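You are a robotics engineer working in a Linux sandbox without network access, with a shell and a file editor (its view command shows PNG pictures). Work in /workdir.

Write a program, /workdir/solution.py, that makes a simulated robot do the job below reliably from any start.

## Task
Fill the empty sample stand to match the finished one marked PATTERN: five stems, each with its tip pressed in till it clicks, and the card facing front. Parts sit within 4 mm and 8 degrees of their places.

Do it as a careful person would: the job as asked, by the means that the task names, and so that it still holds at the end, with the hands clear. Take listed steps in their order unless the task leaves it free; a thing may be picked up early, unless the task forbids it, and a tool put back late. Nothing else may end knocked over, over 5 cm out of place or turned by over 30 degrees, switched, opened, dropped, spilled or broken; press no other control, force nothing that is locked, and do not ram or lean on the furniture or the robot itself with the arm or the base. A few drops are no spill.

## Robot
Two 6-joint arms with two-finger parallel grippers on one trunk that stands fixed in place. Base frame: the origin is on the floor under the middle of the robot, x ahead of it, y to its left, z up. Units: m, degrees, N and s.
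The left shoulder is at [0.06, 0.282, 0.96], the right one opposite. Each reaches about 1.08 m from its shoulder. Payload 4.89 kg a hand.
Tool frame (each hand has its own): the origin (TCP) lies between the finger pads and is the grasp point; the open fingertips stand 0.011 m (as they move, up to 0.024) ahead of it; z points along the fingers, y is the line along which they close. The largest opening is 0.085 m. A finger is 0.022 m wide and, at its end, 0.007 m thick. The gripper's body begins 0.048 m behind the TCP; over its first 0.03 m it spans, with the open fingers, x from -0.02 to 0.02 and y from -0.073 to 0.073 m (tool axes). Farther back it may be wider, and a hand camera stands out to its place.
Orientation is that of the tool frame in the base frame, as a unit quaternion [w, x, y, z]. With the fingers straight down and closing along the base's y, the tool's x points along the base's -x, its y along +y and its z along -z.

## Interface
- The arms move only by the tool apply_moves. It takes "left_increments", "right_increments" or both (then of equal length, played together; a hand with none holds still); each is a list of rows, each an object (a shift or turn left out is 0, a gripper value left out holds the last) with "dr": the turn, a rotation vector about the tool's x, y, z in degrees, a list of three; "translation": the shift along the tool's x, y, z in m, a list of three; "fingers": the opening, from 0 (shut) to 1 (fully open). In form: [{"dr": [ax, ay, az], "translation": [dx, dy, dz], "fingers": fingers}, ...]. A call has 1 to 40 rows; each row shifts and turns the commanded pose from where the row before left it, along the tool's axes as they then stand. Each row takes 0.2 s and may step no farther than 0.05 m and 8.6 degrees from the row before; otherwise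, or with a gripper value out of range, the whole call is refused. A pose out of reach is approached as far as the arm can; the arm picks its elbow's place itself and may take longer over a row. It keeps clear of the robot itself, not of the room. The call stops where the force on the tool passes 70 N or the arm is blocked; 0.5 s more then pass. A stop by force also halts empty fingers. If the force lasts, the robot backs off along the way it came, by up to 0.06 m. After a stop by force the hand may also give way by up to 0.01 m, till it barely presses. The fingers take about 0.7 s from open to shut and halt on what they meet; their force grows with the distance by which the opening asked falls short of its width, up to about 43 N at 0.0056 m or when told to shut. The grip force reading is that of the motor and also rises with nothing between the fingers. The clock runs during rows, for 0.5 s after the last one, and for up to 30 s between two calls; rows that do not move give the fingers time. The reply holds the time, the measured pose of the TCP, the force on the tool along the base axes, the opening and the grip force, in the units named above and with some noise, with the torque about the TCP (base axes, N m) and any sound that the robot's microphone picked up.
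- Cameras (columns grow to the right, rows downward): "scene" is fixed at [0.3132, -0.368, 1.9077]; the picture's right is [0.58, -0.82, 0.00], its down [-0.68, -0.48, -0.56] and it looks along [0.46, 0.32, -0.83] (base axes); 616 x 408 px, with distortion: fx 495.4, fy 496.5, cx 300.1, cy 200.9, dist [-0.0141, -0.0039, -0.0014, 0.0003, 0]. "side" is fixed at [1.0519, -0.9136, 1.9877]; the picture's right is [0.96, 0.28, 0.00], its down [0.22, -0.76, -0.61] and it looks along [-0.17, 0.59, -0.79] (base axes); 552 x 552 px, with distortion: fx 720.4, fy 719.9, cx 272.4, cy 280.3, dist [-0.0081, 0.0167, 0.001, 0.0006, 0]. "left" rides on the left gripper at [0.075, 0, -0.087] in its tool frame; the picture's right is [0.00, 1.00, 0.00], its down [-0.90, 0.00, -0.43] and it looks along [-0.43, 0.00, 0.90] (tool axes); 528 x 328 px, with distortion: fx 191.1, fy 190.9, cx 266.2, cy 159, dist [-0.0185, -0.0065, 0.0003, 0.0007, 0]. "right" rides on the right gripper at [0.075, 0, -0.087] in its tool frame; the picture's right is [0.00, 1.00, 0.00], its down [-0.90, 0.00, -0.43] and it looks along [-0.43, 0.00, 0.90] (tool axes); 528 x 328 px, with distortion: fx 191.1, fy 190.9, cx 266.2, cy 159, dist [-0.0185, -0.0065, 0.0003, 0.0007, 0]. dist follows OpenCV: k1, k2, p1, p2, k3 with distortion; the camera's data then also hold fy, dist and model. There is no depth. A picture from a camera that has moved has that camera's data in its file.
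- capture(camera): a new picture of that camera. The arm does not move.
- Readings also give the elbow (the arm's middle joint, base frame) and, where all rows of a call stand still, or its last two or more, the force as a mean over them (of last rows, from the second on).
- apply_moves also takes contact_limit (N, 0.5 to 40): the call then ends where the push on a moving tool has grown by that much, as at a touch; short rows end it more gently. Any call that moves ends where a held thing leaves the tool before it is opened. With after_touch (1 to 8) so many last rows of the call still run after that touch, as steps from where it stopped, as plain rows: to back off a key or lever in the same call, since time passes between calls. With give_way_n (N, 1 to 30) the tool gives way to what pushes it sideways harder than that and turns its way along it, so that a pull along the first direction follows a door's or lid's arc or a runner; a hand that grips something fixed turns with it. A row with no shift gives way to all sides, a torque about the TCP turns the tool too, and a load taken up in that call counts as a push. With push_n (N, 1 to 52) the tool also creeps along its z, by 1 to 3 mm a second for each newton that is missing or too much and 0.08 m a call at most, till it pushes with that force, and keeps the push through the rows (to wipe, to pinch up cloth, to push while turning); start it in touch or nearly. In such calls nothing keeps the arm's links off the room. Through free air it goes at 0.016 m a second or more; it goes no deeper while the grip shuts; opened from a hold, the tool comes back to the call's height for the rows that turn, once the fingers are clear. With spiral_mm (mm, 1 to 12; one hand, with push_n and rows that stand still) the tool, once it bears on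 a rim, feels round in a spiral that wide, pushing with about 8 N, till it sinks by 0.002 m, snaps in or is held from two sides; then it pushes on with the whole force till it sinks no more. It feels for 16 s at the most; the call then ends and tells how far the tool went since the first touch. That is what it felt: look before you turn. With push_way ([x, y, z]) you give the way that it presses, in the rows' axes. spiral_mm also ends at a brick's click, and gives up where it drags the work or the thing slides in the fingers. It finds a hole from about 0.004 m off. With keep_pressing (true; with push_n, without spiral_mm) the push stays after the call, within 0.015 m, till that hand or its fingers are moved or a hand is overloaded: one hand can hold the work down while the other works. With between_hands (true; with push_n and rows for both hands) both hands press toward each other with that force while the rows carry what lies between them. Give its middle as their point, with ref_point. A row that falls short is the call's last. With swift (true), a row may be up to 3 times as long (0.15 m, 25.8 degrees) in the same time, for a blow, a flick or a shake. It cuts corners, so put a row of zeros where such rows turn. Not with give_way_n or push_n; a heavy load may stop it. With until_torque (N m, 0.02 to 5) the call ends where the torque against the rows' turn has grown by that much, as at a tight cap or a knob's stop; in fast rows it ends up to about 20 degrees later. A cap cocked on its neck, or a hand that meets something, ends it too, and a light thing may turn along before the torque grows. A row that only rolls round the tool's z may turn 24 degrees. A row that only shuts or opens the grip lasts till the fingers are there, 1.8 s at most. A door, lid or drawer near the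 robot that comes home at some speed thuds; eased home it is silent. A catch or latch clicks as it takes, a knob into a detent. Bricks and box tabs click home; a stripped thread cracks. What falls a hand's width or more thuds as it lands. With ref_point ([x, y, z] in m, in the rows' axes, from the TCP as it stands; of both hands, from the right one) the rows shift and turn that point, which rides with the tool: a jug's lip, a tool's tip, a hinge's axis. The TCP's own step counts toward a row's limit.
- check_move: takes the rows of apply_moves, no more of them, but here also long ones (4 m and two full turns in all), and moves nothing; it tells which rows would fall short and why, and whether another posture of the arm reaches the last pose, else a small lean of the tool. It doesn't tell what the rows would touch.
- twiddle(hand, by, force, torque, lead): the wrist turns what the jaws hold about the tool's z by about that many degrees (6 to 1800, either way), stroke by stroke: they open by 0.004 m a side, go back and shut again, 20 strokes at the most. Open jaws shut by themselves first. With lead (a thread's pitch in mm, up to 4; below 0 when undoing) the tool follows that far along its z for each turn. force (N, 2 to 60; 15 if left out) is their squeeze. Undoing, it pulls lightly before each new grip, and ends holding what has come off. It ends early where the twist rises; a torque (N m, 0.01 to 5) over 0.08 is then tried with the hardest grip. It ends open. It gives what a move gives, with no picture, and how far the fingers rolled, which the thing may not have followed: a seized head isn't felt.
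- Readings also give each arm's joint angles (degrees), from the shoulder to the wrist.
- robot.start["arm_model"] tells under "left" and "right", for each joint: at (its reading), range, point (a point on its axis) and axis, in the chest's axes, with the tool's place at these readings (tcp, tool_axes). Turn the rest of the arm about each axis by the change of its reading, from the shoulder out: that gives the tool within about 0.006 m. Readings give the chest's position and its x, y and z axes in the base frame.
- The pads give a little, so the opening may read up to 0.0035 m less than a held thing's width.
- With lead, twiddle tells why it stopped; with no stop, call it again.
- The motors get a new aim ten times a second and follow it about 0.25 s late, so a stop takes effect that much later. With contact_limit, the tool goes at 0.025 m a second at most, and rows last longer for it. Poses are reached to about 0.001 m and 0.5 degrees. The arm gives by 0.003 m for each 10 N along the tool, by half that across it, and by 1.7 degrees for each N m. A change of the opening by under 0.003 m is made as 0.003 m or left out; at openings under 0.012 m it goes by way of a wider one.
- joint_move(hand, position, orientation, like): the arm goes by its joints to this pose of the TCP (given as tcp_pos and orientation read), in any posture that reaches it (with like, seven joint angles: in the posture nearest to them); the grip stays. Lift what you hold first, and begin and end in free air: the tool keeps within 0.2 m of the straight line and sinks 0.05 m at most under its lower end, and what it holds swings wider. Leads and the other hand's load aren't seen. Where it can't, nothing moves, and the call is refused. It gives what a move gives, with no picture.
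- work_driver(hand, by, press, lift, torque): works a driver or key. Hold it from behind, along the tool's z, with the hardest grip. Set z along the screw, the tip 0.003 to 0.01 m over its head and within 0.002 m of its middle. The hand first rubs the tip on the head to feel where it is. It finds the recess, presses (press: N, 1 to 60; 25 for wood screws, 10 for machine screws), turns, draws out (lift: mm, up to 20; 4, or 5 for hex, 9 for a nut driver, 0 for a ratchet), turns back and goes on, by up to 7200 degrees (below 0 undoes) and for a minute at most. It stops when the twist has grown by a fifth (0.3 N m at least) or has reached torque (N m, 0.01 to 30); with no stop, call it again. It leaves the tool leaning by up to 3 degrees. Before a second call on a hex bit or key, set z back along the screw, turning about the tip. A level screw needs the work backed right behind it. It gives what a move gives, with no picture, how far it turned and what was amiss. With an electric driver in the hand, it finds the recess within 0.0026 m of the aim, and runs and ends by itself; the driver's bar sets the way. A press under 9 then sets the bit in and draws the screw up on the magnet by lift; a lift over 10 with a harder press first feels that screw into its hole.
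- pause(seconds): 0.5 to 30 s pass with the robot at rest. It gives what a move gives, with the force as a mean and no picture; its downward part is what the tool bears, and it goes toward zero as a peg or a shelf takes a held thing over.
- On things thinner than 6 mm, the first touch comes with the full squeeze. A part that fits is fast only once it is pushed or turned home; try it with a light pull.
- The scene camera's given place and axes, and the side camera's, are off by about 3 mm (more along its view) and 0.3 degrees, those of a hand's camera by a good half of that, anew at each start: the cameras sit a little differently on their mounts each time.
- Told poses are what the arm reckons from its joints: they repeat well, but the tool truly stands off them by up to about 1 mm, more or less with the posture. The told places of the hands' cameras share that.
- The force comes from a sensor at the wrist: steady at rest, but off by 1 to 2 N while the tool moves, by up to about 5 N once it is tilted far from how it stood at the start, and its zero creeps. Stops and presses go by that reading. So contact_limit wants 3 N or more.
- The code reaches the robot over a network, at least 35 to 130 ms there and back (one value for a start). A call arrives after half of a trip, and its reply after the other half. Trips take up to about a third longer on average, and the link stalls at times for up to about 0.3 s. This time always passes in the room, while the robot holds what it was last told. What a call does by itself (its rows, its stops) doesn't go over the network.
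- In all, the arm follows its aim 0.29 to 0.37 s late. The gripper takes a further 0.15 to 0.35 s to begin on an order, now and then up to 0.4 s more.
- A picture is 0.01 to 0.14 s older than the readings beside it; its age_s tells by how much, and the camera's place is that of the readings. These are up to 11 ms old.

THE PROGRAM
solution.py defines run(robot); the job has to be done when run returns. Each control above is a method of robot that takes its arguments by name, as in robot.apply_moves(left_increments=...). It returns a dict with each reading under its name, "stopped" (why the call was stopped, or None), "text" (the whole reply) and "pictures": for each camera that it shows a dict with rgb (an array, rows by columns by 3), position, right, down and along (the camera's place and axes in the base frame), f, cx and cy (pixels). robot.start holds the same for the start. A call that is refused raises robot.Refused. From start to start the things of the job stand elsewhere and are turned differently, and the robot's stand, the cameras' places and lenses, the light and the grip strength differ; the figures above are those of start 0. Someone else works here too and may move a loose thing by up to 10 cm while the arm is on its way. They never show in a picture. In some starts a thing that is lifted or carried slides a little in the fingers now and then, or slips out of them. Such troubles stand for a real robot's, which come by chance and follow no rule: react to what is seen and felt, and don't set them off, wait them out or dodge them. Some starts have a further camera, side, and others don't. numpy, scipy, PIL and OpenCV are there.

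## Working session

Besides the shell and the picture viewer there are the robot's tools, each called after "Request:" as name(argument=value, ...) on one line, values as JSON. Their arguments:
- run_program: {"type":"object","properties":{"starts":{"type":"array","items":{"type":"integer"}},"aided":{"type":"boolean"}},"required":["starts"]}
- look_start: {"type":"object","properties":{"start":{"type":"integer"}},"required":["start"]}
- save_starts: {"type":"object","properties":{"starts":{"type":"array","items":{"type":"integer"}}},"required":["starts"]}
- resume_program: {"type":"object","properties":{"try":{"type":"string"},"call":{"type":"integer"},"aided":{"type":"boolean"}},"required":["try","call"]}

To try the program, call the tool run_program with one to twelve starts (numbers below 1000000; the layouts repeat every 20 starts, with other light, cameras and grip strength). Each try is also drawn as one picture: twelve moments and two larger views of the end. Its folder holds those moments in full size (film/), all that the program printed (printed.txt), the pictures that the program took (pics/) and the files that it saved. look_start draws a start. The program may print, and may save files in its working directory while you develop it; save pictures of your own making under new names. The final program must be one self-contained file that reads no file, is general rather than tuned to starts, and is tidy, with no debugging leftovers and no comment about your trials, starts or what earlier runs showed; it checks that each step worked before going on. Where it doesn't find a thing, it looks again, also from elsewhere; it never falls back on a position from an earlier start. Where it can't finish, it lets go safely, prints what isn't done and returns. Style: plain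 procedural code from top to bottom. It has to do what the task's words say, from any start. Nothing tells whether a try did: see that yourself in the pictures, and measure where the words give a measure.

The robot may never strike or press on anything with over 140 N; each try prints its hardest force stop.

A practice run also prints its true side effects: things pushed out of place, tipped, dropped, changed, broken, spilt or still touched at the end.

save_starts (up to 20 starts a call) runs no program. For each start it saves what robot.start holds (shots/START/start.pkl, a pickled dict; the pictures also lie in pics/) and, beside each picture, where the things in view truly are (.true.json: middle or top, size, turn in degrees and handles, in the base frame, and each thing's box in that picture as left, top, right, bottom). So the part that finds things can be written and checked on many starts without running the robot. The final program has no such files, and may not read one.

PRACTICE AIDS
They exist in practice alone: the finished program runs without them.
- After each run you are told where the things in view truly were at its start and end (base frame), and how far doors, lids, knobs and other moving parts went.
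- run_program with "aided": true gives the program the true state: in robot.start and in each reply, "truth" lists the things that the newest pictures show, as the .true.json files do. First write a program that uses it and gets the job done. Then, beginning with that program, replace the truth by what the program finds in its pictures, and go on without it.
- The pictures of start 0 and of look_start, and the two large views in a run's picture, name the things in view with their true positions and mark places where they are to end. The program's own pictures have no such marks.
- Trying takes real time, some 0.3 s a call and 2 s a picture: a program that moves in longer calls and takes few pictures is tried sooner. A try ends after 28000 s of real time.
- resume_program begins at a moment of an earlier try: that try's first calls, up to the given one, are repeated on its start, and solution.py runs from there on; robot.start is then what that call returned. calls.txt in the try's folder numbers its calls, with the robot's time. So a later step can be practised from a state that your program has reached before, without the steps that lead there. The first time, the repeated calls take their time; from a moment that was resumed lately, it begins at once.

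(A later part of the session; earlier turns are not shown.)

View /workdir/v/a.png

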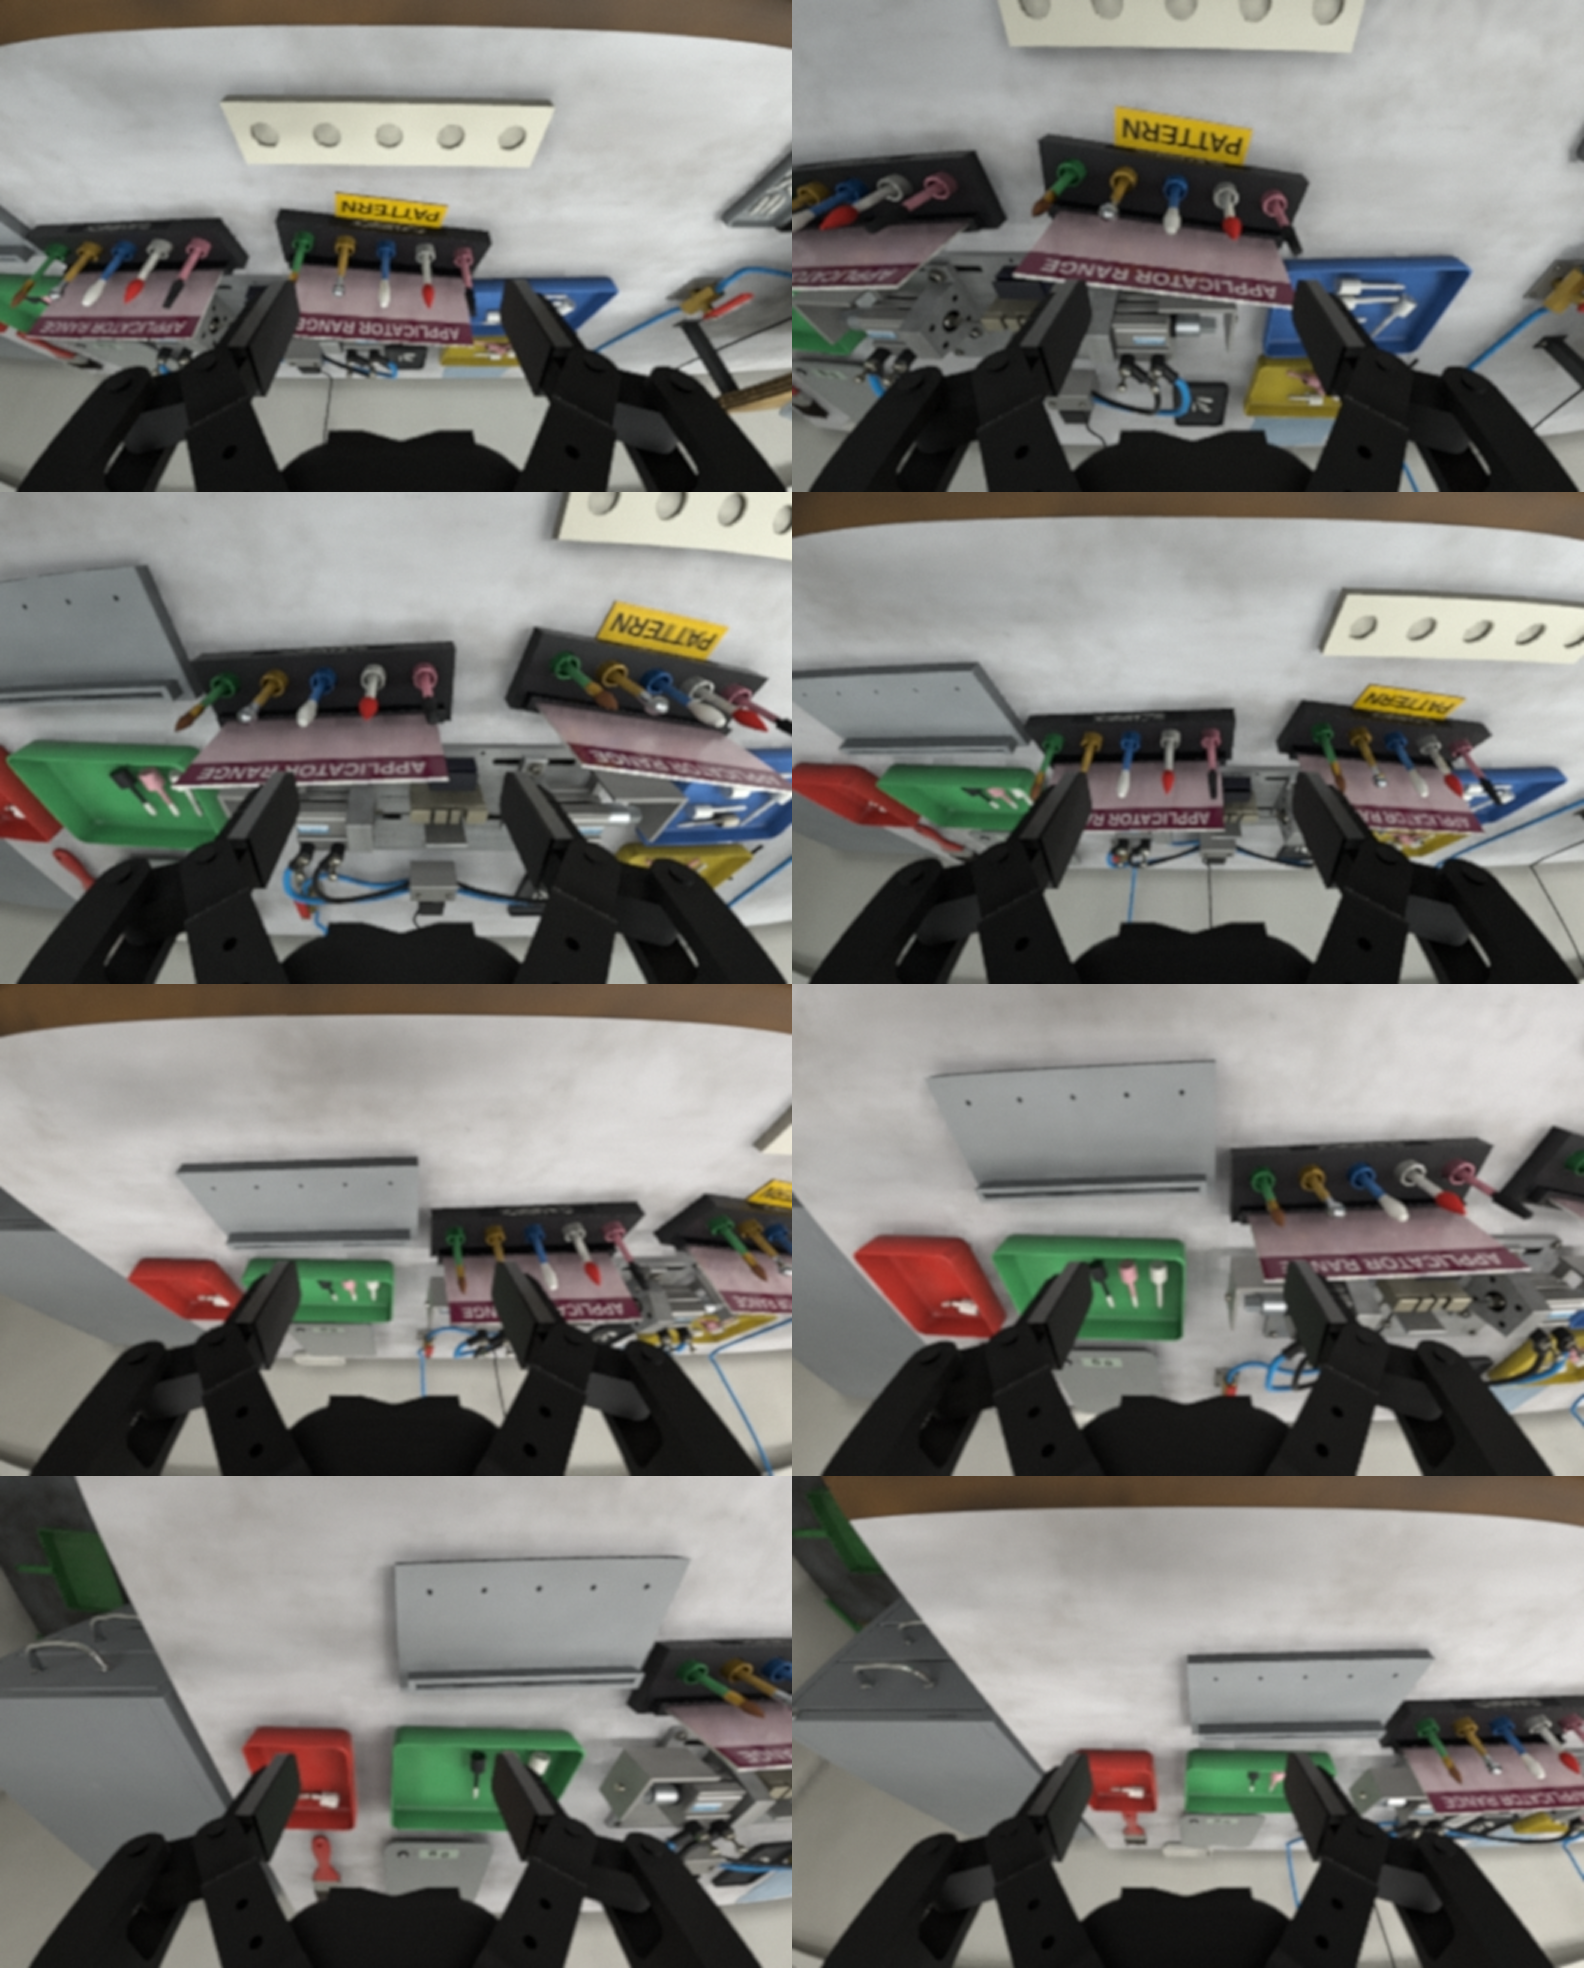

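```bash
cd /workdir && cat > chk66.py <<'E'
import numpy as np
D={1040:[(.857,-.108,-82),(.878,-.105,.813,-81),[(.831,-.026),(.838,-.068),(.843,-.11),(.849,-.151),(.856,-.193)]],
1041:[(.9,-.025,-91),(.922,-.025,.813,-90),[(.887,.059),(.887,.016),(.886,-.026),(.886,-.068),(.885,-.11)]],
1042:[(.699,-.033,-85),(.724,-.03,.813,-85),[(.679,.049),(.681,.008),(.685,-.034),(.688,-.076),(.692,-.118)]],
1043:[(.782,.043,-90),(.805,.043,.813,-90),[(.768,.126),(.768,.085),(.768,.042),(.769,.001),(.769,-.041)]],
1044:[(.877,.029,-93),(.902,.027,.813,-93),[(.866,.114),(.864,.072),(.862,.03),(.86,-.012),(.858,-.055)]],
1045:[(.865,-.125,-86),(.887,-.124,.813,-86),[(.846,-.042),(.848,-.084),(.851,-.126),(.853,-.168),(.856,-.209)]],
1046:[(.863,.038,-96),(.882,.037,.813,-96),[(.859,.124),(.854,.082),(.849,.04),(.845,-.002),(.84,-.044)]],
1047:[(.663,.103,-90),(.685,.103,.813,-90),[(.649,.187),(.649,.145),(.649,.103),(.649,.061),(.65,.02)]],
1048:[(.856,.004,-87),(.878,.005,.813,-87),[(.838,.088),(.839,.045),(.843,.003),(.845,-.039),(.847,-.081)]],
1049:[(.763,-.013,-83),(.788,-.01,.813,-83),[(.738,.069),(.744,.027),(.749,-.015),(.755,-.057),(.76,-.098)]]}
for k,(s,c,st) in D.items():
    a=np.radians(s[2]+90); R=np.array([[np.cos(a),-np.sin(a)],[np.sin(a),np.cos(a)]])
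    e=((np.array(c[:2])-s[:2])@R-[.022,0])*1000
    w=max(np.linalg.norm((np.array(p)-s[:2])@R-[-.014,.042*(2-i)]) for i,p in enumerate(st))*1000
    print(k,'card',e.round(1),'worst stem %.1f'%w)
E
python3 chk66.py; for i in 0 1 2 3 4 5 6 7 8 9; do echo -n "104$i: "; grep -c -i "snap\|click" runs/066_start104$i/calls.txt; done; head -5 runs/066_start1040/calls.txt
```

```text
1040 card [-0.8  0. ] worst stem 1.2
1041 card [-0.   0.4] worst stem 1.4
1042 card [3.2 0.8] worst stem 1.3
1043 card [1. 0.] worst stem 1.0
1044 card [ 3.1 -0.7] worst stem 1.5
1045 card [ 0.  -0.5] worst stem 1.2
1046 card [-3.  1.] worst stem 1.5
1047 card [0. 0.] worst stem 1.4
1048 card [ 0.  -0.2] worst stem 1.0
1049 card [ 3.2 -0.1] worst stem 1.0
1040: 0
1041: 0
1042: 0
1043: 0
1044: 0
1045: 0
1046: 0
1047: 0
1048: 0
1049: 0
1 3.2 s apply_moves
2 6.6 s apply_moves
3 10.9 s apply_moves
4 11.0 s capture
5 13.9 s apply_moves
```

Request:
run_program(starts=[1050,1051,1052,1053,1054,1055,1056,1057,1058,1059])

```text
start 1050: the program ran to its end; ended at 844 s after 422 calls; force stops 0; side effects: none; picture: runs/067_start1050/film.png
truly, at the start (base frame, m): empty sample stand middle [0.699, -0.056, 0.765], turned -87.0 degrees; header card middle [0.757, -0.348, 0.808], turned -86.0 degrees; pink sample stem middle [0.617, 0.146, 0.784], turned -88.0 degrees; white sample stem middle [0.612, 0.284, 0.784], turned -88.0 degrees; blue sample stem middle [0.618, 0.099, 0.784], turned -88.0 degrees; gold sample stem middle [0.614, 0.238, 0.784], turned -88.0 degrees; green sample stem middle [0.615, 0.192, 0.784], turned -88.0 degrees; mascara brush middle [0.776, -0.121, 0.754], turned -123.0 degrees; silicone tip middle [0.709, -0.483, 0.756], turned -6.0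 degrees; large flocked tip middle [0.685, -0.395, 0.774], turned -86.0 degrees; steel ball tip middle [0.682, -0.354, 0.771], turned -86.0 degrees; lip brush middle [0.769, -0.197, 0.754], turned -176.0 degrees; stem board middle [0.615, 0.192, 0.756], turned -88.0 degrees; pattern stand middle [0.739, 0.226, 0.803], turned -83.0 degrees; staking pin middle [0.885, 0.089, 0.796], slid to -0.0 (shut 0.0, open 0.006); right press trigger middle [0.848, 0.023, 0.785], slid to -0.0 (shut 0.0, open 0.003)
truly, at the end (base frame, m): empty sample stand middle [0.701, -0.056, 0.765], turned -86.0 degrees; header card middle [0.724, -0.054, 0.813], turned -86.0 degrees; pink sample stem middle [0.681, 0.027, 0.785], turned -129.0 degrees; white sample stem middle [0.684, -0.015, 0.785], turned -100.0 degrees; blue sample stem middle [0.686, -0.056, 0.785], turned -98.0 degrees; gold sample stem middle [0.69, -0.099, 0.785], turned -99.0 degrees; green sample stem middle [0.693, -0.14, 0.785], turned -101.0 degrees; mascara brush middle [0.681, 0.027, 0.824], turned -159.0 degrees; silicone tip middle [0.684, -0.015, 0.821], turned 169.0 degrees; large flocked tip middle [0.686, -0.056, 0.822], turned -36.0 degrees; steel ball tip middle [0.69, -0.099, 0.819], turned -36.0 degrees; lip brush middle [0.693, -0.14, 0.824], turned -109.0 degrees; tip tray middle [0.645, 0.569, 0.757], turned 0.0 degrees; flocked tip middle [0.687, 0.558, 0.757], turned -75.0 degrees; mobile phone middle [0.65, 0.65, 0.754], turned -87.0 degrees; tip board middle [0.717, -0.351, 0.765], turned -86.0 degrees
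truly, parts that move: staking pin slides from 0 (shut) to 6 (open) mm: -0 at the start, -0 to -0 on the way, -0 at the end; right press trigger slides from 0 (shut) to 3 (open) mm: -0 at the start, -0 to -0 on the way, -0 at the end
The stand matches the pattern.

start 1051: the program ran to its end; ended at 781 s after 387 calls; force stops 0; side effects: none; picture: runs/067_start1051/film.png
truly, at the start (base frame, m): empty sample stand middle [0.884, 0.022, 0.765], turned -76.0 degrees; header card middle [0.899, -0.241, 0.808], turned -87.0 degrees; pink sample stem middle [0.761, 0.255, 0.784], turned -78.0 degrees; white sample stem middle [0.733, 0.391, 0.784], turned -78.0 degrees; blue sample stem middle [0.77, 0.21, 0.784], turned -78.0 degrees; gold sample stem middle [0.742, 0.345, 0.784], turned -78.0 degrees; green sample stem middle [0.751, 0.3, 0.784], turned -78.0 degrees; mascara brush middle [0.879, -0.45, 0.754], turned -137.0 degrees; silicone tip middle [0.828, -0.329, 0.773], turned -87.0 degrees; large flocked tip middle [0.826, -0.287, 0.774], turned -87.0 degrees; steel ball tip middle [0.824, -0.245, 0.771], turned -87.0 degrees; lip brush middle [0.754, -0.04, 0.754], turned -114.0 degrees; stem board middle [0.751, 0.3, 0.756], turned -78.0 degrees; tip board middle [0.859, -0.243, 0.765], turned -87.0 degrees
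truly, at the end (base frame, m): empty sample stand middle [0.884, 0.021, 0.765], turned -76.0 degrees; header card middle [0.905, 0.026, 0.813], turned -76.0 degrees; pink sample stem middle [0.85, 0.099, 0.785], turned -104.0 degrees; white sample stem middle [0.86, 0.058, 0.785], turned -78.0 degrees; blue sample stem middle [0.87, 0.017, 0.785], turned -78.0 degrees; gold sample stem middle [0.88, -0.023, 0.785], turned -79.0 degrees; green sample stem middle [0.89, -0.064, 0.785], turned -79.0 degrees; mascara brush middle [0.85, 0.099, 0.824], turned 168.0 degrees; silicone tip middle [0.86, 0.058, 0.821], turned -28.0 degrees; large flocked tip middle [0.87, 0.018, 0.822], turned -28.0 degrees; steel ball tip middle [0.88, -0.023, 0.819], turned -28.0 degrees; lip brush middle [0.89, -0.064, 0.824], turned -118.0 degrees; stem board middle [0.751, 0.3, 0.756], turned -78.0 degrees
truly, parts that move: right press trigger slides from 0 (shut) to 3 (open) mm: -0 at the start, -0 to -0 on the way, -0 at the end; staking pin slides from 0 (shut) to 6 (open) mm: -0 at the start, -0 to -0 on the way, -0 at the end
The stand matches the pattern.

start 1052: the program ran to its end; ended at 942 s after 460 calls; force stops 0; side effects: none; picture: runs/067_start1052/film.png
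truly, at the start (base frame, m): empty sample stand middle [0.768, -0.098, 0.765], turned -97.0 degrees; header card middle [0.801, -0.341, 0.808], turned -83.0 degrees; pink sample stem middle [0.64, 0.172, 0.784], turned -113.0 degrees; white sample stem middle [0.695, 0.299, 0.784], turned -113.0 degrees; blue sample stem middle [0.622, 0.13, 0.784], turned -113.0 degrees; gold sample stem middle [0.677, 0.257, 0.784], turned -113.0 degrees; green sample stem middle [0.659, 0.214, 0.784], turned -113.0 degrees; mascara brush middle [0.704, 0.073, 0.754], turned 113.0 degrees; silicone tip middle [0.737, -0.434, 0.773], turned -83.0 degrees; large flocked tip middle [0.732, -0.392, 0.774], turned -83.0 degrees; steel ball tip middle [0.727, -0.35, 0.771], turned -83.0 degrees; lip brush middle [0.671, -0.101, 0.754], turned -127.0 degrees; stem board middle [0.659, 0.214, 0.756], turned -113.0 degrees; tip board middle [0.761, -0.346, 0.765], turned -83.0 degrees; finished wand middle [0.947, -0.281, 0.763], turned 88.0 degrees; pattern stand middle [0.809, 0.176, 0.803], turned -91.0 degrees
truly, at the end (base frame, m): empty sample stand middle [0.769, -0.097, 0.765], turned -98.0 degrees; header card middle [0.791, -0.101, 0.813], turned -98.0 degrees; pink sample stem middle [0.767, -0.013, 0.785], turned -166.0 degrees; white sample stem middle [0.761, -0.054, 0.785], turned -136.0 degrees; blue sample stem middle [0.756, -0.095, 0.785], turned -137.0 degrees; gold sample stem middle [0.75, -0.137, 0.785], turned -136.0 degrees; green sample stem middle [0.744, -0.178, 0.785], turned -134.0 degrees; mascara brush middle [0.767, -0.013, 0.824], turned 152.0 degrees; silicone tip middle [0.761, -0.054, 0.821], turned -65.0 degrees; large flocked tip middle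 [0.756, -0.095, 0.822], turned -24.0 degrees; steel ball tip middle [0.75, -0.137, 0.819], turned -44.0 degrees; lip brush middle [0.744, -0.178, 0.824], turned -123.0 degrees; tip tray middle [0.695, 0.569, 0.757], turned 0.0 degrees; mobile phone middle [0.7, 0.65, 0.754], turned -87.0 degrees; tip board middle [0.762, -0.346, 0.765], turned -83.0 degrees; stem board middle [0.659, 0.214, 0.756], turned -113.0 degrees
truly, parts that move: right press trigger slides from 0 (shut) to 3 (open) mm: -0 at the start, -0 to -0 on the way, -0 at the end; staking pin slides from 0 (shut) to 6 (open) mm: -0 at the start, -0 to -0 on the way, -0 at the end
Setback: the lip brush is no longer where it was
The stand matches the pattern.

start 1053: the program ran to its end; ended at 696 s after 364 calls; force stops 0; side effects: none; picture: runs/067_start1053/film.png
truly, at the start (base frame, m): empty sample stand middle [0.803, -0.083, 0.765], turned -79.0 degrees; header card middle [0.806, -0.38, 0.808], turned -90.0 degrees; pink sample stem middle [0.667, 0.096, 0.784], turned -93.0 degrees; white sample stem middle [0.675, 0.234, 0.784], turned -93.0 degrees; blue sample stem middle [0.665, 0.05, 0.784], turned -93.0 degrees; gold sample stem middle [0.672, 0.188, 0.784], turned -93.0 degrees; green sample stem middle [0.67, 0.142, 0.784], turned -93.0 degrees; mascara brush middle [0.609, -0.273, 0.754], turned 154.0 degrees; silicone tip middle [0.646, -0.533, 0.756], turned -129.0 degrees; large flocked tip middle [0.731, -0.422, 0.774], turned -90.0 degrees; steel ball tip middle [0.731, -0.38, 0.771], turned -90.0 degrees; lip brush middle [0.698, -0.523, 0.754], turned -40.0 degrees; stem board middle [0.67, 0.142, 0.756], turned -93.0 degrees; pattern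 stand middle [0.793, 0.171, 0.803], turned -99.0 degrees; tip board middle [0.766, -0.38, 0.765], turned -90.0 degrees; tip tray middle [0.695, 0.519, 0.757], turned 0.0 degrees
truly, at the end (base frame, m): empty sample stand middle [0.803, -0.083, 0.765], turned -79.0 degrees; header card middle [0.821, -0.08, 0.813], turned -79.0 degrees; pink sample stem middle [0.773, -0.004, 0.785], turned -127.0 degrees; white sample stem middle [0.781, -0.045, 0.785], turned -95.0 degrees; blue sample stem middle [0.789, -0.086, 0.785], turned -96.0 degrees; gold sample stem middle [0.797, -0.127, 0.785], turned -96.0 degrees; green sample stem middle [0.806, -0.169, 0.785], turned -96.0 degrees; mascara brush middle [0.773, -0.004, 0.824], turned -149.0 degrees; silicone tip middle [0.781, -0.045, 0.821], turned -114.0 degrees; large flocked tip middle [0.789, -0.086, 0.822], turned -34.0 degrees; steel ball tip middle [0.797, -0.127, 0.819], turned -34.0 degrees; lip brush middle [0.806, -0.168, 0.824], turned -146.0 degrees; tip tray middle [0.695, 0.519, 0.757], turned 0.0 degrees; mobile phone middle [0.7, 0.6, 0.754], turned -87.0 degrees; flocked tip middle [0.734, 0.517, 0.757], turned -81.0 degrees; flocked tip middle [0.737, 0.508, 0.757], turned -75.0 degrees
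truly, parts that move: right press trigger slides from 0 (shut) to 3 (open) mm: -0 at the start, -0 to -0 on the way, -0 at the end; staking pin slides from 0 (shut) to 6 (open) mm: -0 at the start, -0 to -0 on the way, -0 at the end
The stand matches the pattern.

start 1054: the program ran to its end; ended at 912 s after 443 calls; force stops 0; side effects: none; picture: runs/067_start1054/film.png
truly, at the start (base frame, m): empty sample stand middle [0.849, 0.088, 0.765], turned -78.0 degrees; header card middle [0.854, -0.173, 0.808], turned -99.0 degrees; pink sample stem middle [0.731, 0.299, 0.784], turned -90.0 degrees; white sample stem middle [0.731, 0.437, 0.784], turned -90.0 degrees; blue sample stem middle [0.731, 0.252, 0.784], turned -90.0 degrees; gold sample stem middle [0.731, 0.391, 0.784], turned -90.0 degrees; green sample stem middle [0.731, 0.345, 0.784], turned -90.0 degrees; mascara brush middle [0.694, -0.131, 0.754], turned 120.0 degrees; silicone tip middle [0.692, -0.326, 0.756], turned -19.0 degrees; large flocked tip middle [0.773, -0.202, 0.774], turned -99.0 degrees; steel ball tip middle [0.78, -0.161, 0.771], turned -99.0 degrees; lip brush middle [0.861, -0.343, 0.754], turned -120.0 degrees; stem board middle [0.731, 0.345, 0.756], turned -90.0 degrees; tip board middle [0.814, -0.167, 0.765], turned -99.0 degrees; pattern stand middle [0.852, 0.352, 0.803], turned -92.0 degrees
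truly, at the end (base frame, m): empty sample stand middle [0.85, 0.086, 0.765], turned -78.0 degrees; header card middle [0.872, 0.091, 0.813], turned -78.0 degrees; pink sample stem middle [0.819, 0.166, 0.785], turned -124.0 degrees; white sample stem middle [0.828, 0.125, 0.785], turned -93.0 degrees; blue sample stem middle [0.836, 0.083, 0.785], turned -93.0 degrees; gold sample stem middle [0.845, 0.042, 0.785], turned -121.0 degrees; green sample stem middle [0.853, 0.001, 0.785], turned -93.0 degrees; mascara brush middle [0.819, 0.166, 0.824], turned -103.0 degrees; silicone tip middle [0.828, 0.125, 0.821], turned -119.0 degrees; large flocked tip middle [0.836, 0.083, 0.822], turned -44.0 degrees; steel ball tip middle [0.845, 0.042, 0.819], turned -44.0 degrees; lip brush middle [0.854, 0.001, 0.824], turned -157.0 degrees; stem board middle [0.731, 0.345, 0.756], turned -90.0 degrees; tip tray middle [0.745, 0.719, 0.757], turned 0.0 degrees
truly, parts that move: right press trigger slides from 0 (shut) to 3 (open) mm: -0 at the start, -0 to -0 on the way, -0 at the end; staking pin slides from 0 (shut) to 6 (open) mm: -0 at the start, -0 to -0 on the way, -0 at the end
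Setback: the lip brush slipped out of the fingers
The stand matches the pattern.

start 1055: the program ran to its end; ended at 718 s after 364 calls; force stops 0; side effects: none; picture: runs/067_start1055/film.png
truly, at the start (base frame, m): empty sample stand middle [0.683, -0.082, 0.765], turned -100.0 degrees; header card middle [0.706, -0.33, 0.808], turned -90.0 degrees; pink sample stem middle [0.581, 0.149, 0.784], turned -90.0 degrees; white sample stem middle [0.581, 0.287, 0.784], turned -90.0 degrees; blue sample stem middle [0.581, 0.102, 0.784], turned -90.0 degrees; gold sample stem middle [0.581, 0.241, 0.784], turned -90.0 degrees; green sample stem middle [0.581, 0.195, 0.784], turned -90.0 degrees; mascara brush middle [0.509, -0.166, 0.754], turned 164.0 degrees; silicone tip middle [0.584, -0.5, 0.756], turned 88.0 degrees; large flocked tip middle [0.631, -0.372, 0.774], turned -90.0 degrees; steel ball tip middle [0.631, -0.33, 0.771], turned -90.0 degrees; lip brush middle [0.569, -0.349, 0.754], turned -154.0 degrees; stem board middle [0.581, 0.195, 0.756], turned -90.0 degrees; tip board middle [0.666, -0.33, 0.765], turned -90.0 degrees; pattern stand middle [0.673, 0.184, 0.803], turned -90.0 degrees; finished wand middle [0.847, -0.281, 0.763], turned 88.0 degrees
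truly, at the end (base frame, m): empty sample stand middle [0.684, -0.082, 0.765], turned -101.0 degrees; header card middle [0.709, -0.087, 0.813], turned -101.0 degrees; pink sample stem middle [0.686, 0.003, 0.785], turned -116.0 degrees; white sample stem middle [0.678, -0.038, 0.785], turned -115.0 degrees; blue sample stem middle [0.67, -0.08, 0.785], turned -116.0 degrees; gold sample stem middle [0.662, -0.121, 0.785], turned -115.0 degrees; green sample stem middle [0.654, -0.162, 0.785], turned -115.0 degrees; mascara brush middle [0.686, 0.003, 0.824], turned -127.0 degrees; silicone tip middle [0.678, -0.039, 0.821], turned -124.0 degrees; large flocked tip middle [0.67, -0.08, 0.822], turned -56.0 degrees; steel ball tip middle [0.662, -0.121, 0.819], turned -56.0 degrees; lip brush middle [0.654, -0.162, 0.824], turned -170.0 degrees; tip tray middle [0.595, 0.569, 0.757], turned 0.0 degrees; flocked tip middle [0.637, 0.558, 0.757], turned -75.0 degrees; mobile phone middle [0.6, 0.65, 0.754], turned -87.0 degrees; tip board middle [0.666, -0.33, 0.765], turned -90.0 degrees
truly, parts that move: right press trigger slides from 0 (shut) to 3 (open) mm: -0 at the start, -0 to -0 on the way, -0 at the end; staking pin slides from 0 (shut) to 6 (open) mm: -0 at the start, -0 to -0 on the way, -0 at the end
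The stand matches the pattern.

start 1056: the program ran to its end; ended at 743 s after 372 calls; force stops 0; side effects: none; picture: runs/067_start1056/film.png
truly, at the start (base frame, m): empty sample stand middle [0.798, -0.066, 0.765], turned -72.0 degrees; header card middle [0.856, -0.33, 0.808], turned -90.0 degrees; pink sample stem middle [0.717, 0.143, 0.784], turned -74.0 degrees; white sample stem middle [0.679, 0.276, 0.784], turned -74.0 degrees; blue sample stem middle [0.73, 0.099, 0.784], turned -74.0 degrees; gold sample stem middle [0.692, 0.232, 0.784], turned -74.0 degrees; green sample stem middle [0.705, 0.187, 0.784], turned -74.0 degrees; mascara brush middle [0.667, -0.291, 0.754], turned 169.0 degrees; silicone tip middle [0.718, -0.471, 0.756], turned 75.0 degrees; large flocked tip middle [0.781, -0.372, 0.774], turned -90.0 degrees; steel ball tip middle [0.781, -0.33, 0.771], turned -90.0 degrees; lip brush middle [0.693, -0.142, 0.754], turned 88.0 degrees; stem board middle [0.705, 0.187, 0.756], turned -74.0 degrees; tip board middle [0.816, -0.33, 0.765], turned -90.0 degrees; pattern stand middle [0.84, 0.19, 0.803], turned -84.0 degrees; finished wand middle [0.997, -0.281, 0.763], turned 88.0 degrees
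truly, at the end (base frame, m): empty sample stand middle [0.8, -0.067, 0.765], turned -73.0 degrees; header card middle [0.824, -0.06, 0.813], turned -73.0 degrees; pink sample stem middle [0.762, 0.009, 0.785], turned -99.0 degrees; white sample stem middle [0.774, -0.031, 0.785], turned -69.0 degrees; blue sample stem middle [0.786, -0.071, 0.785], turned -71.0 degrees; gold sample stem middle [0.799, -0.111, 0.785], turned -68.0 degrees; green sample stem middle [0.811, -0.151, 0.785], turned -69.0 degrees; mascara brush middle [0.762, 0.009, 0.824], turned -140.0 degrees; silicone tip middle [0.774, -0.031, 0.821], turned -144.0 degrees; large flocked tip middle [0.786, -0.071, 0.822], turned -28.0 degrees; steel ball tip middle [0.799, -0.111, 0.819], turned -27.0 degrees; lip brush middle [0.811, -0.151, 0.824], turned -95.0 degrees; tip tray middle [0.745, 0.569, 0.757], turned 0.0 degrees; flocked tip middle [0.746, 0.588, 0.757], turned 109.0 degrees; flocked tip middle [0.769, 0.58, 0.757], turned 152.0 degrees; mobile phone middle [0.75, 0.65, 0.754], turned -87.0 degrees
truly, parts that move: right press trigger slides from 0 (shut) to 3 (open) mm: -0 at the start, -0 to -0 on the way, -0 at the end; staking pin slides from 0 (shut) to 6 (open) mm: -0 at the start, -0 to -0 on the way, -0 at the end
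The stand matches the pattern.

start 1057: the program ran to its end; ended at 832 s after 407 calls; force stops 0; side effects: none; picture: runs/067_start1057/film.png
truly, at the start (base frame, m): empty sample stand middle [0.849, 0.047, 0.765], turned -77.0 degrees; header card middle [0.853, -0.234, 0.808], turned -87.0 degrees; pink sample stem middle [0.719, 0.252, 0.784], turned -88.0 degrees; white sample stem middle [0.714, 0.39, 0.784], turned -88.0 degrees; blue sample stem middle [0.721, 0.206, 0.784], turned -88.0 degrees; gold sample stem middle [0.716, 0.344, 0.784], turned -88.0 degrees; green sample stem middle [0.718, 0.298, 0.784], turned -88.0 degrees; mascara brush middle [0.724, 0.086, 0.754], turned -144.0 degrees; silicone tip middle [0.799, -0.361, 0.756], turned -86.0 degrees; large flocked tip middle [0.78, -0.28, 0.774], turned -87.0 degrees; steel ball tip middle [0.778, -0.238, 0.771], turned -87.0 degrees; lip brush middle [0.697, -0.227, 0.754], turned -151.0 degrees; stem board middle [0.718, 0.298, 0.756], turned -88.0 degrees; pattern stand middle [0.854, 0.334, 0.803], turned -87.0 degrees; tip board middle [0.813, -0.236, 0.765], turned -87.0 degrees; applicator wand middle [0.959, 0.486, 0.763], turned 179.0 degrees
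truly, at the end (base frame, m): empty sample stand middle [0.849, 0.047, 0.765], turned -77.0 degrees; header card middle [0.873, 0.052, 0.813], turned -77.0 degrees; pink sample stem middle [0.817, 0.126, 0.785], turned -121.0 degrees; white sample stem middle [0.826, 0.085, 0.785], turned -90.0 degrees; blue sample stem middle [0.835, 0.043, 0.785], turned -90.0 degrees; gold sample stem middle [0.845, 0.003, 0.785], turned -90.0 degrees; green sample stem middle [0.854, -0.038, 0.785], turned -89.0 degrees; mascara brush middle [0.817, 0.126, 0.824], turned 128.0 degrees; silicone tip middle [0.826, 0.085, 0.821], turned -10.0 degrees; large flocked tip middle [0.835, 0.043, 0.822], turned -29.0 degrees; lip brush middle [0.854, -0.038, 0.824], turned -100.0 degrees; stem board middle [0.718, 0.298, 0.756], turned -88.0 degrees; tip tray middle [0.745, 0.669, 0.757], turned 0.0 degrees
truly, parts that move: right press trigger slides from 0 (shut) to 3 (open) mm: -0 at the start, -0 to -0 on the way, -0 at the end; staking pin slides from 0 (shut) to 6 (open) mm: -0 at the start, -0 to -0 on the way, -0 at the end; right press air lever turns from 90 (shut) to 0 (open) degrees: 0 at the start, 0 to 0 on the way, 0 at the end
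The stand matches the pattern.

start 1058: the program ran to its end; ended at 1266 s after 599 calls; force stops 0; side effects: none; picture: runs/067_start1058/film.png
truly, at the start (base frame, m): empty sample stand middle [0.853, -0.114, 0.765], turned -103.0 degrees; header card middle [0.902, -0.37, 0.808], turned -90.0 degrees; pink sample stem middle [0.763, 0.098, 0.784], turned -92.0 degrees; white sample stem middle [0.768, 0.236, 0.784], turned -92.0 degrees; blue sample stem middle [0.761, 0.052, 0.784], turned -92.0 degrees; gold sample stem middle [0.766, 0.19, 0.784], turned -92.0 degrees; green sample stem middle [0.764, 0.144, 0.784], turned -92.0 degrees; mascara brush middle [0.948, -0.347, 0.754], turned 167.0 degrees; silicone tip middle [0.778, -0.442, 0.756], turned -90.0 degrees; large flocked tip middle [0.827, -0.412, 0.774], turned -90.0 degrees; steel ball tip middle [0.827, -0.371, 0.771], turned -90.0 degrees; lip brush middle [0.765, -0.086, 0.754], turned -28.0 degrees; tip board middle [0.862, -0.37, 0.765], turned -90.0 degrees; stem board middle [0.764, 0.144, 0.756], turned -92.0 degrees; pattern stand middle [0.885, 0.177, 0.803], turned -85.0 degrees
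truly, at the end (base frame, m): empty sample stand middle [0.852, -0.115, 0.765], turned -107.0 degrees; header card middle [0.876, -0.122, 0.813], turned -107.0 degrees; pink sample stem middle [0.862, -0.03, 0.785], turned -152.0 degrees; white sample stem middle [0.85, -0.071, 0.785], turned 74.0 degrees; blue sample stem middle [0.838, -0.111, 0.785], turned -122.0 degrees; gold sample stem middle [0.826, -0.151, 0.785], turned -124.0 degrees; green sample stem middle [0.814, -0.192, 0.785], turned -123.0 degrees; mascara brush middle [0.862, -0.03, 0.824], turned 139.0 degrees; silicone tip middle [0.85, -0.071, 0.821], turned -139.0 degrees; large flocked tip middle [0.838, -0.111, 0.822], turned -61.0 degrees; steel ball tip middle [0.826, -0.151, 0.819], turned -61.0 degrees; lip brush middle [0.815, -0.192, 0.824], turned -118.0 degrees; flocked tip middle [0.744, 0.528, 0.757], turned -6.0 degrees; tip tray middle [0.795, 0.519, 0.757], turned 0.0 degrees; flocked tip middle [0.795, 0.538, 0.757], turned 109.0 degrees; mobile phone middle [0.8, 0.6, 0.754], turned -87.0 degrees
truly, parts that move: right press trigger slides from 0 (shut) to 3 (open) mm: -0 at the start, -0 to -0 on the way, -0 at the end; staking pin slides from 0 (shut) to 6 (open) mm: -0 at the start, -0 to -0 on the way, -0 at the end
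Setback: the white stem slipped out of the fingers
The stand matches the pattern.

start 1059: the program ran to its end; ended at 1009 s after 502 calls; force stops 0; side effects: none; picture: runs/067_start1059/film.png
truly, at the start (base frame, m): empty sample stand middle [0.791, -0.074, 0.765], turned -96.0 degrees; header card middle [0.798, -0.325, 0.808], turned -92.0 degrees; pink sample stem middle [0.666, 0.129, 0.784], turned -79.0 degrees; white sample stem middle [0.64, 0.265, 0.784], turned -79.0 degrees; blue sample stem middle [0.674, 0.084, 0.784], turned -79.0 degrees; gold sample stem middle [0.649, 0.22, 0.784], turned -79.0 degrees; green sample stem middle [0.657, 0.175, 0.784], turned -79.0 degrees; mascara brush middle [0.662, -0.251, 0.754], turned -143.0 degrees; silicone tip middle [0.72, -0.407, 0.773], turned -92.0 degrees; large flocked tip middle [0.722, -0.365, 0.774], turned -92.0 degrees; steel ball tip middle [0.723, -0.323, 0.771], turned -92.0 degrees; lip brush middle [0.844, -0.238, 0.754], turned -6.0 degrees; stem board middle [0.657, 0.175, 0.756], turned -79.0 degrees; pattern stand middle [0.803, 0.216, 0.803], turned -84.0 degrees; tip board middle [0.758, -0.324, 0.765], turned -92.0 degrees; right press trigger middle [0.898, 0.023, 0.785], slid to -0.0 (shut 0.0, open 0.003)
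truly, at the end (base frame, m): empty sample stand middle [0.793, -0.077, 0.765], turned -96.0 degrees; header card middle [0.817, -0.08, 0.813], turned -96.0 degrees; pink sample stem middle [0.788, 0.008, 0.785], turned -123.0 degrees; white sample stem middle [0.783, -0.034, 0.785], turned -99.0 degrees; blue sample stem middle [0.779, -0.075, 0.785], turned -100.0 degrees; gold sample stem middle [0.774, -0.117, 0.785], turned -100.0 degrees; green sample stem middle [0.77, -0.159, 0.785], turned -97.0 degrees; mascara brush middle [0.788, 0.008, 0.824], turned -117.0 degrees; silicone tip middle [0.783, -0.034, 0.821], turned -53.0 degrees; large flocked tip middle [0.779, -0.075, 0.822], turned -53.0 degrees; steel ball tip middle [0.774, -0.117, 0.819], turned -53.0 degrees; lip brush middle [0.77, -0.159, 0.824], turned 62.0 degrees; tip tray middle [0.695, 0.569, 0.757], turned 0.0 degrees; mobile phone middle [0.7, 0.65, 0.754], turned -87.0 degrees; tip board middle [0.768, -0.322, 0.765], turned -95.0 degrees
truly, parts that move: right press trigger slides from 0 (shut) to 3 (open) mm: -0 at the start, -0 to -0 on the way, -0 at the end; staking pin slides from 0 (shut) to 6 (open) mm: -0 at the start, -0 to -0 on the way, -0 at the end
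Setback: the lip brush slipped out of the fingers
Setback: the lip brush slipped out of the fingers
The stand matches the pattern.
```

```bash
cd /workdir && cat > chk67.py <<'E'
import numpy as np
D={1050:[(.701,-.056,-86),(.724,-.054),[(.681,.027),(.684,-.015),(.686,-.056),(.69,-.099),(.693,-.14)]],
1051:[(.884,.021,-76),(.905,.026),[(.85,.099),(.86,.058),(.87,.017),(.88,-.023),(.89,-.064)]],
1052:[(.769,-.097,-98),(.791,-.101),[(.767,-.013),(.761,-.054),(.756,-.095),(.75,-.137),(.744,-.178)]],
1053:[(.803,-.083,-79),(.821,-.08),[(.773,-.004),(.781,-.045),(.789,-.086),(.797,-.127),(.806,-.169)]],
1054:[(.85,.086,-78),(.872,.091),[(.819,.166),(.828,.125),(.836,.083),(.845,.042),(.853,.001)]],
1055:[(.684,-.082,-101),(.709,-.087),[(.686,.003),(.678,-.038),(.67,-.08),(.662,-.121),(.654,-.162)]],
1056:[(.8,-.067,-73),(.824,-.06),[(.762,.009),(.774,-.031),(.786,-.071),(.799,-.111),(.811,-.151)]],
1057:[(.849,.047,-77),(.873,.052),[(.817,.126),(.826,.085),(.835,.043),(.845,.003),(.854,-.038)]],
1058:[(.852,-.115,-107),(.876,-.122),[(.862,-.03),(.85,-.071),(.838,-.111),(.826,-.151),(.814,-.192)]],
1059:[(.793,-.077,-96),(.817,-.08),[(.788,.008),(.783,-.034),(.779,-.075),(.774,-.117),(.77,-.159)]]}
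for k,(s,c,st) in D.items():
    a=np.radians(s[2]+90); R=np.array([[np.cos(a),-np.sin(a)],[np.sin(a),np.cos(a)]])
    e=((np.array(c[:2])-s[:2])@R-[.022,0])*1000
    w=max(np.linalg.norm((np.array(p)-s[:2])@R-[-.014,.042*(2-i)]) for i,p in enumerate(st))*1000
    print(k,'card',e.round(1),'worst stem %.1f'%w)
E
python3 chk67.py; python3 - <<'E'
import glob,cv2,numpy as np
ims=[]
for s in range(1050,1060):
    fs=sorted(glob.glob(f'/workdir/runs/067_start{s}/pics/*.png'))
    i=cv2.imread(fs[-6])[60:230,60:500]
    i=cv2.resize(i,None,fx=1.8,fy=1.8,interpolation=cv2.INTER_CUBIC)
    cv2.putText(i,str(s),(5,25),0,0.9,(0,0,255),2); ims.append(i)
cv2.imwrite('/workdir/v/a.png',np.vstack([np.hstack(ims[i:i+2]) for i in range(0,10,2)]))
E
```

```text
1050 card [1.1 0.4] worst stem 1.4
1051 card [-0.4 -0.2] worst stem 0.7
1052 card [ 0.3 -0.9] worst stem 1.1
1053 card [-3.8 -0.5] worst stem 1.1
1054 card [0.6 0.3] worst stem 0.9
1055 card [ 3.5 -0.1] worst stem 0.7
1056 card [ 3.  -0.3] worst stem 0.6
1057 card [ 2.5 -0.5] worst stem 0.9
1058 card [3.  0.3] worst stem 1.3
1059 card [ 2.2 -0.5] worst stem 0.8
```

View /workdir/v/a.png

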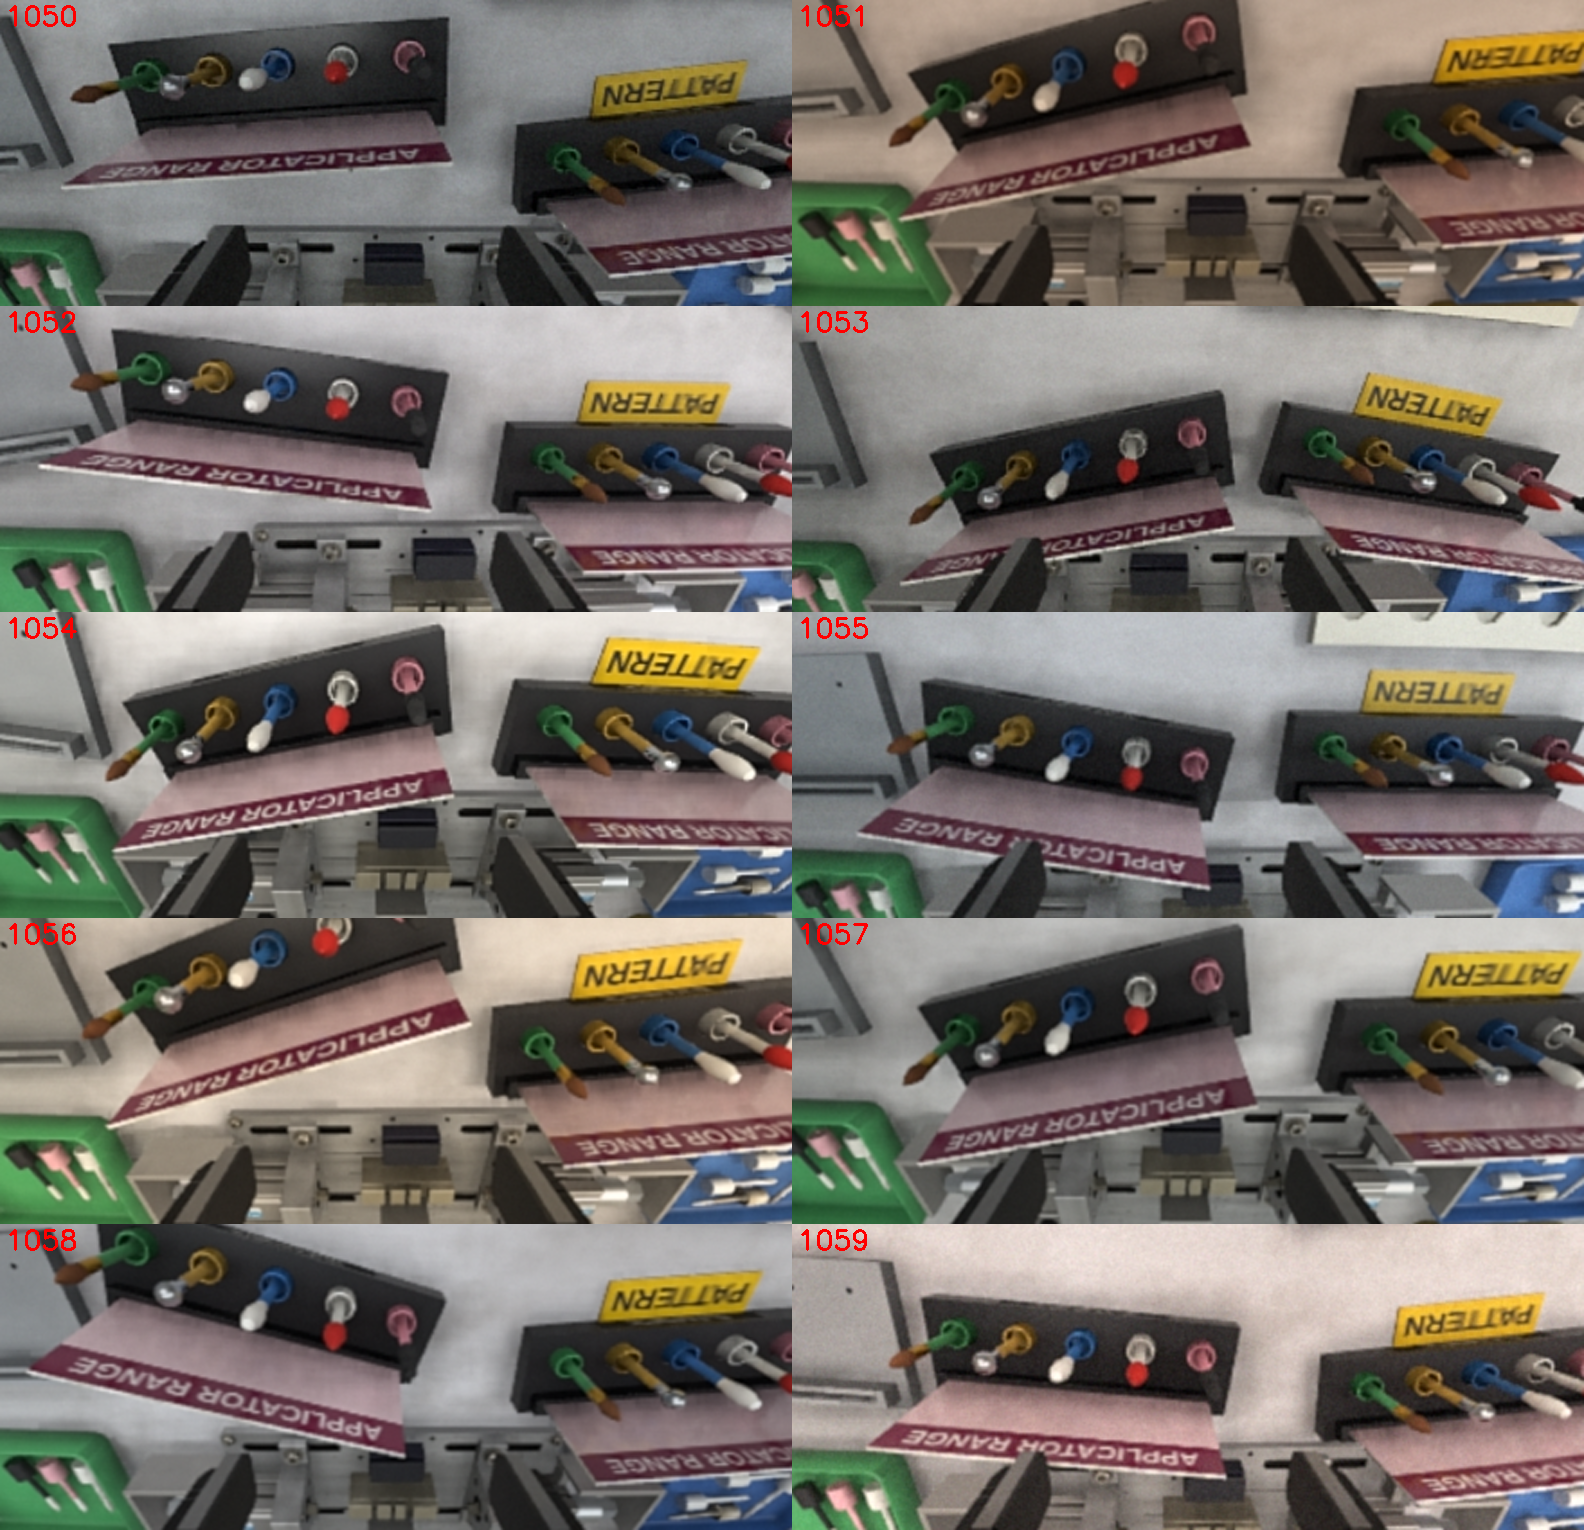

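```bash
cd /workdir && cmp solution.py final_v3.py && cmp solution.py runs/067_start1059/solution.py && echo same && head -30 solution.py && echo ---- && grep -n -i -E "open\(|pickle|imread|imwrite|np\.load|truth|note\(|draw\(|debug|todo|earlier run|start [0-9]|^import|^from|print\(" solution.py
```

```text
same
"""Fill the empty sample stand to match the one marked PATTERN.

The hands' cameras survey the bench and read the pattern.  Then one hand puts in the stems, presses the
tips home and sets the card in its slot, while the other hand watches from the side.  Whenever a step
fails, the bench is surveyed afresh and the job goes on from what is seen.

Lengths are in metres and angles in degrees.  A pose is (position, rotation matrix) in the base
frame; a "spot" is (x, y, yaw) of a thing that stands flat on the bench, with its own x pointing
away from the robot.
"""
import functools
import itertools
from types import SimpleNamespace

import cv2
import numpy as np
from scipy.optimize import linear_sum_assignment
from scipy.spatial import cKDTree
from scipy.spatial.transform import Rotation


# ---------------------------------------------------------------- geometry

UP = np.array([0.0, 0.0, 1.0])
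FINGERS_DOWN = np.diag([-1.0, 1.0, -1.0])
BENCH = 0.75
SKYLINE = 0.875


class Setback(Exception):
----
11:import functools
12:import itertools
13:from types import SimpleNamespace
15:import cv2
16:import numpy as np
17:from scipy.optimize import linear_sum_assignment
18:from scipy.spatial import cKDTree
19:from scipy.spatial.transform import Rotation
2106:def withdraw(cell):
2145:            withdraw(cell)
2150:                withdraw(cell)
2157:            print("Setback:", trouble)
2158:    print("Not done: " + ", ".join(unfinished(cell)) if unfinished(cell) else "The stand matches the pattern.")
```

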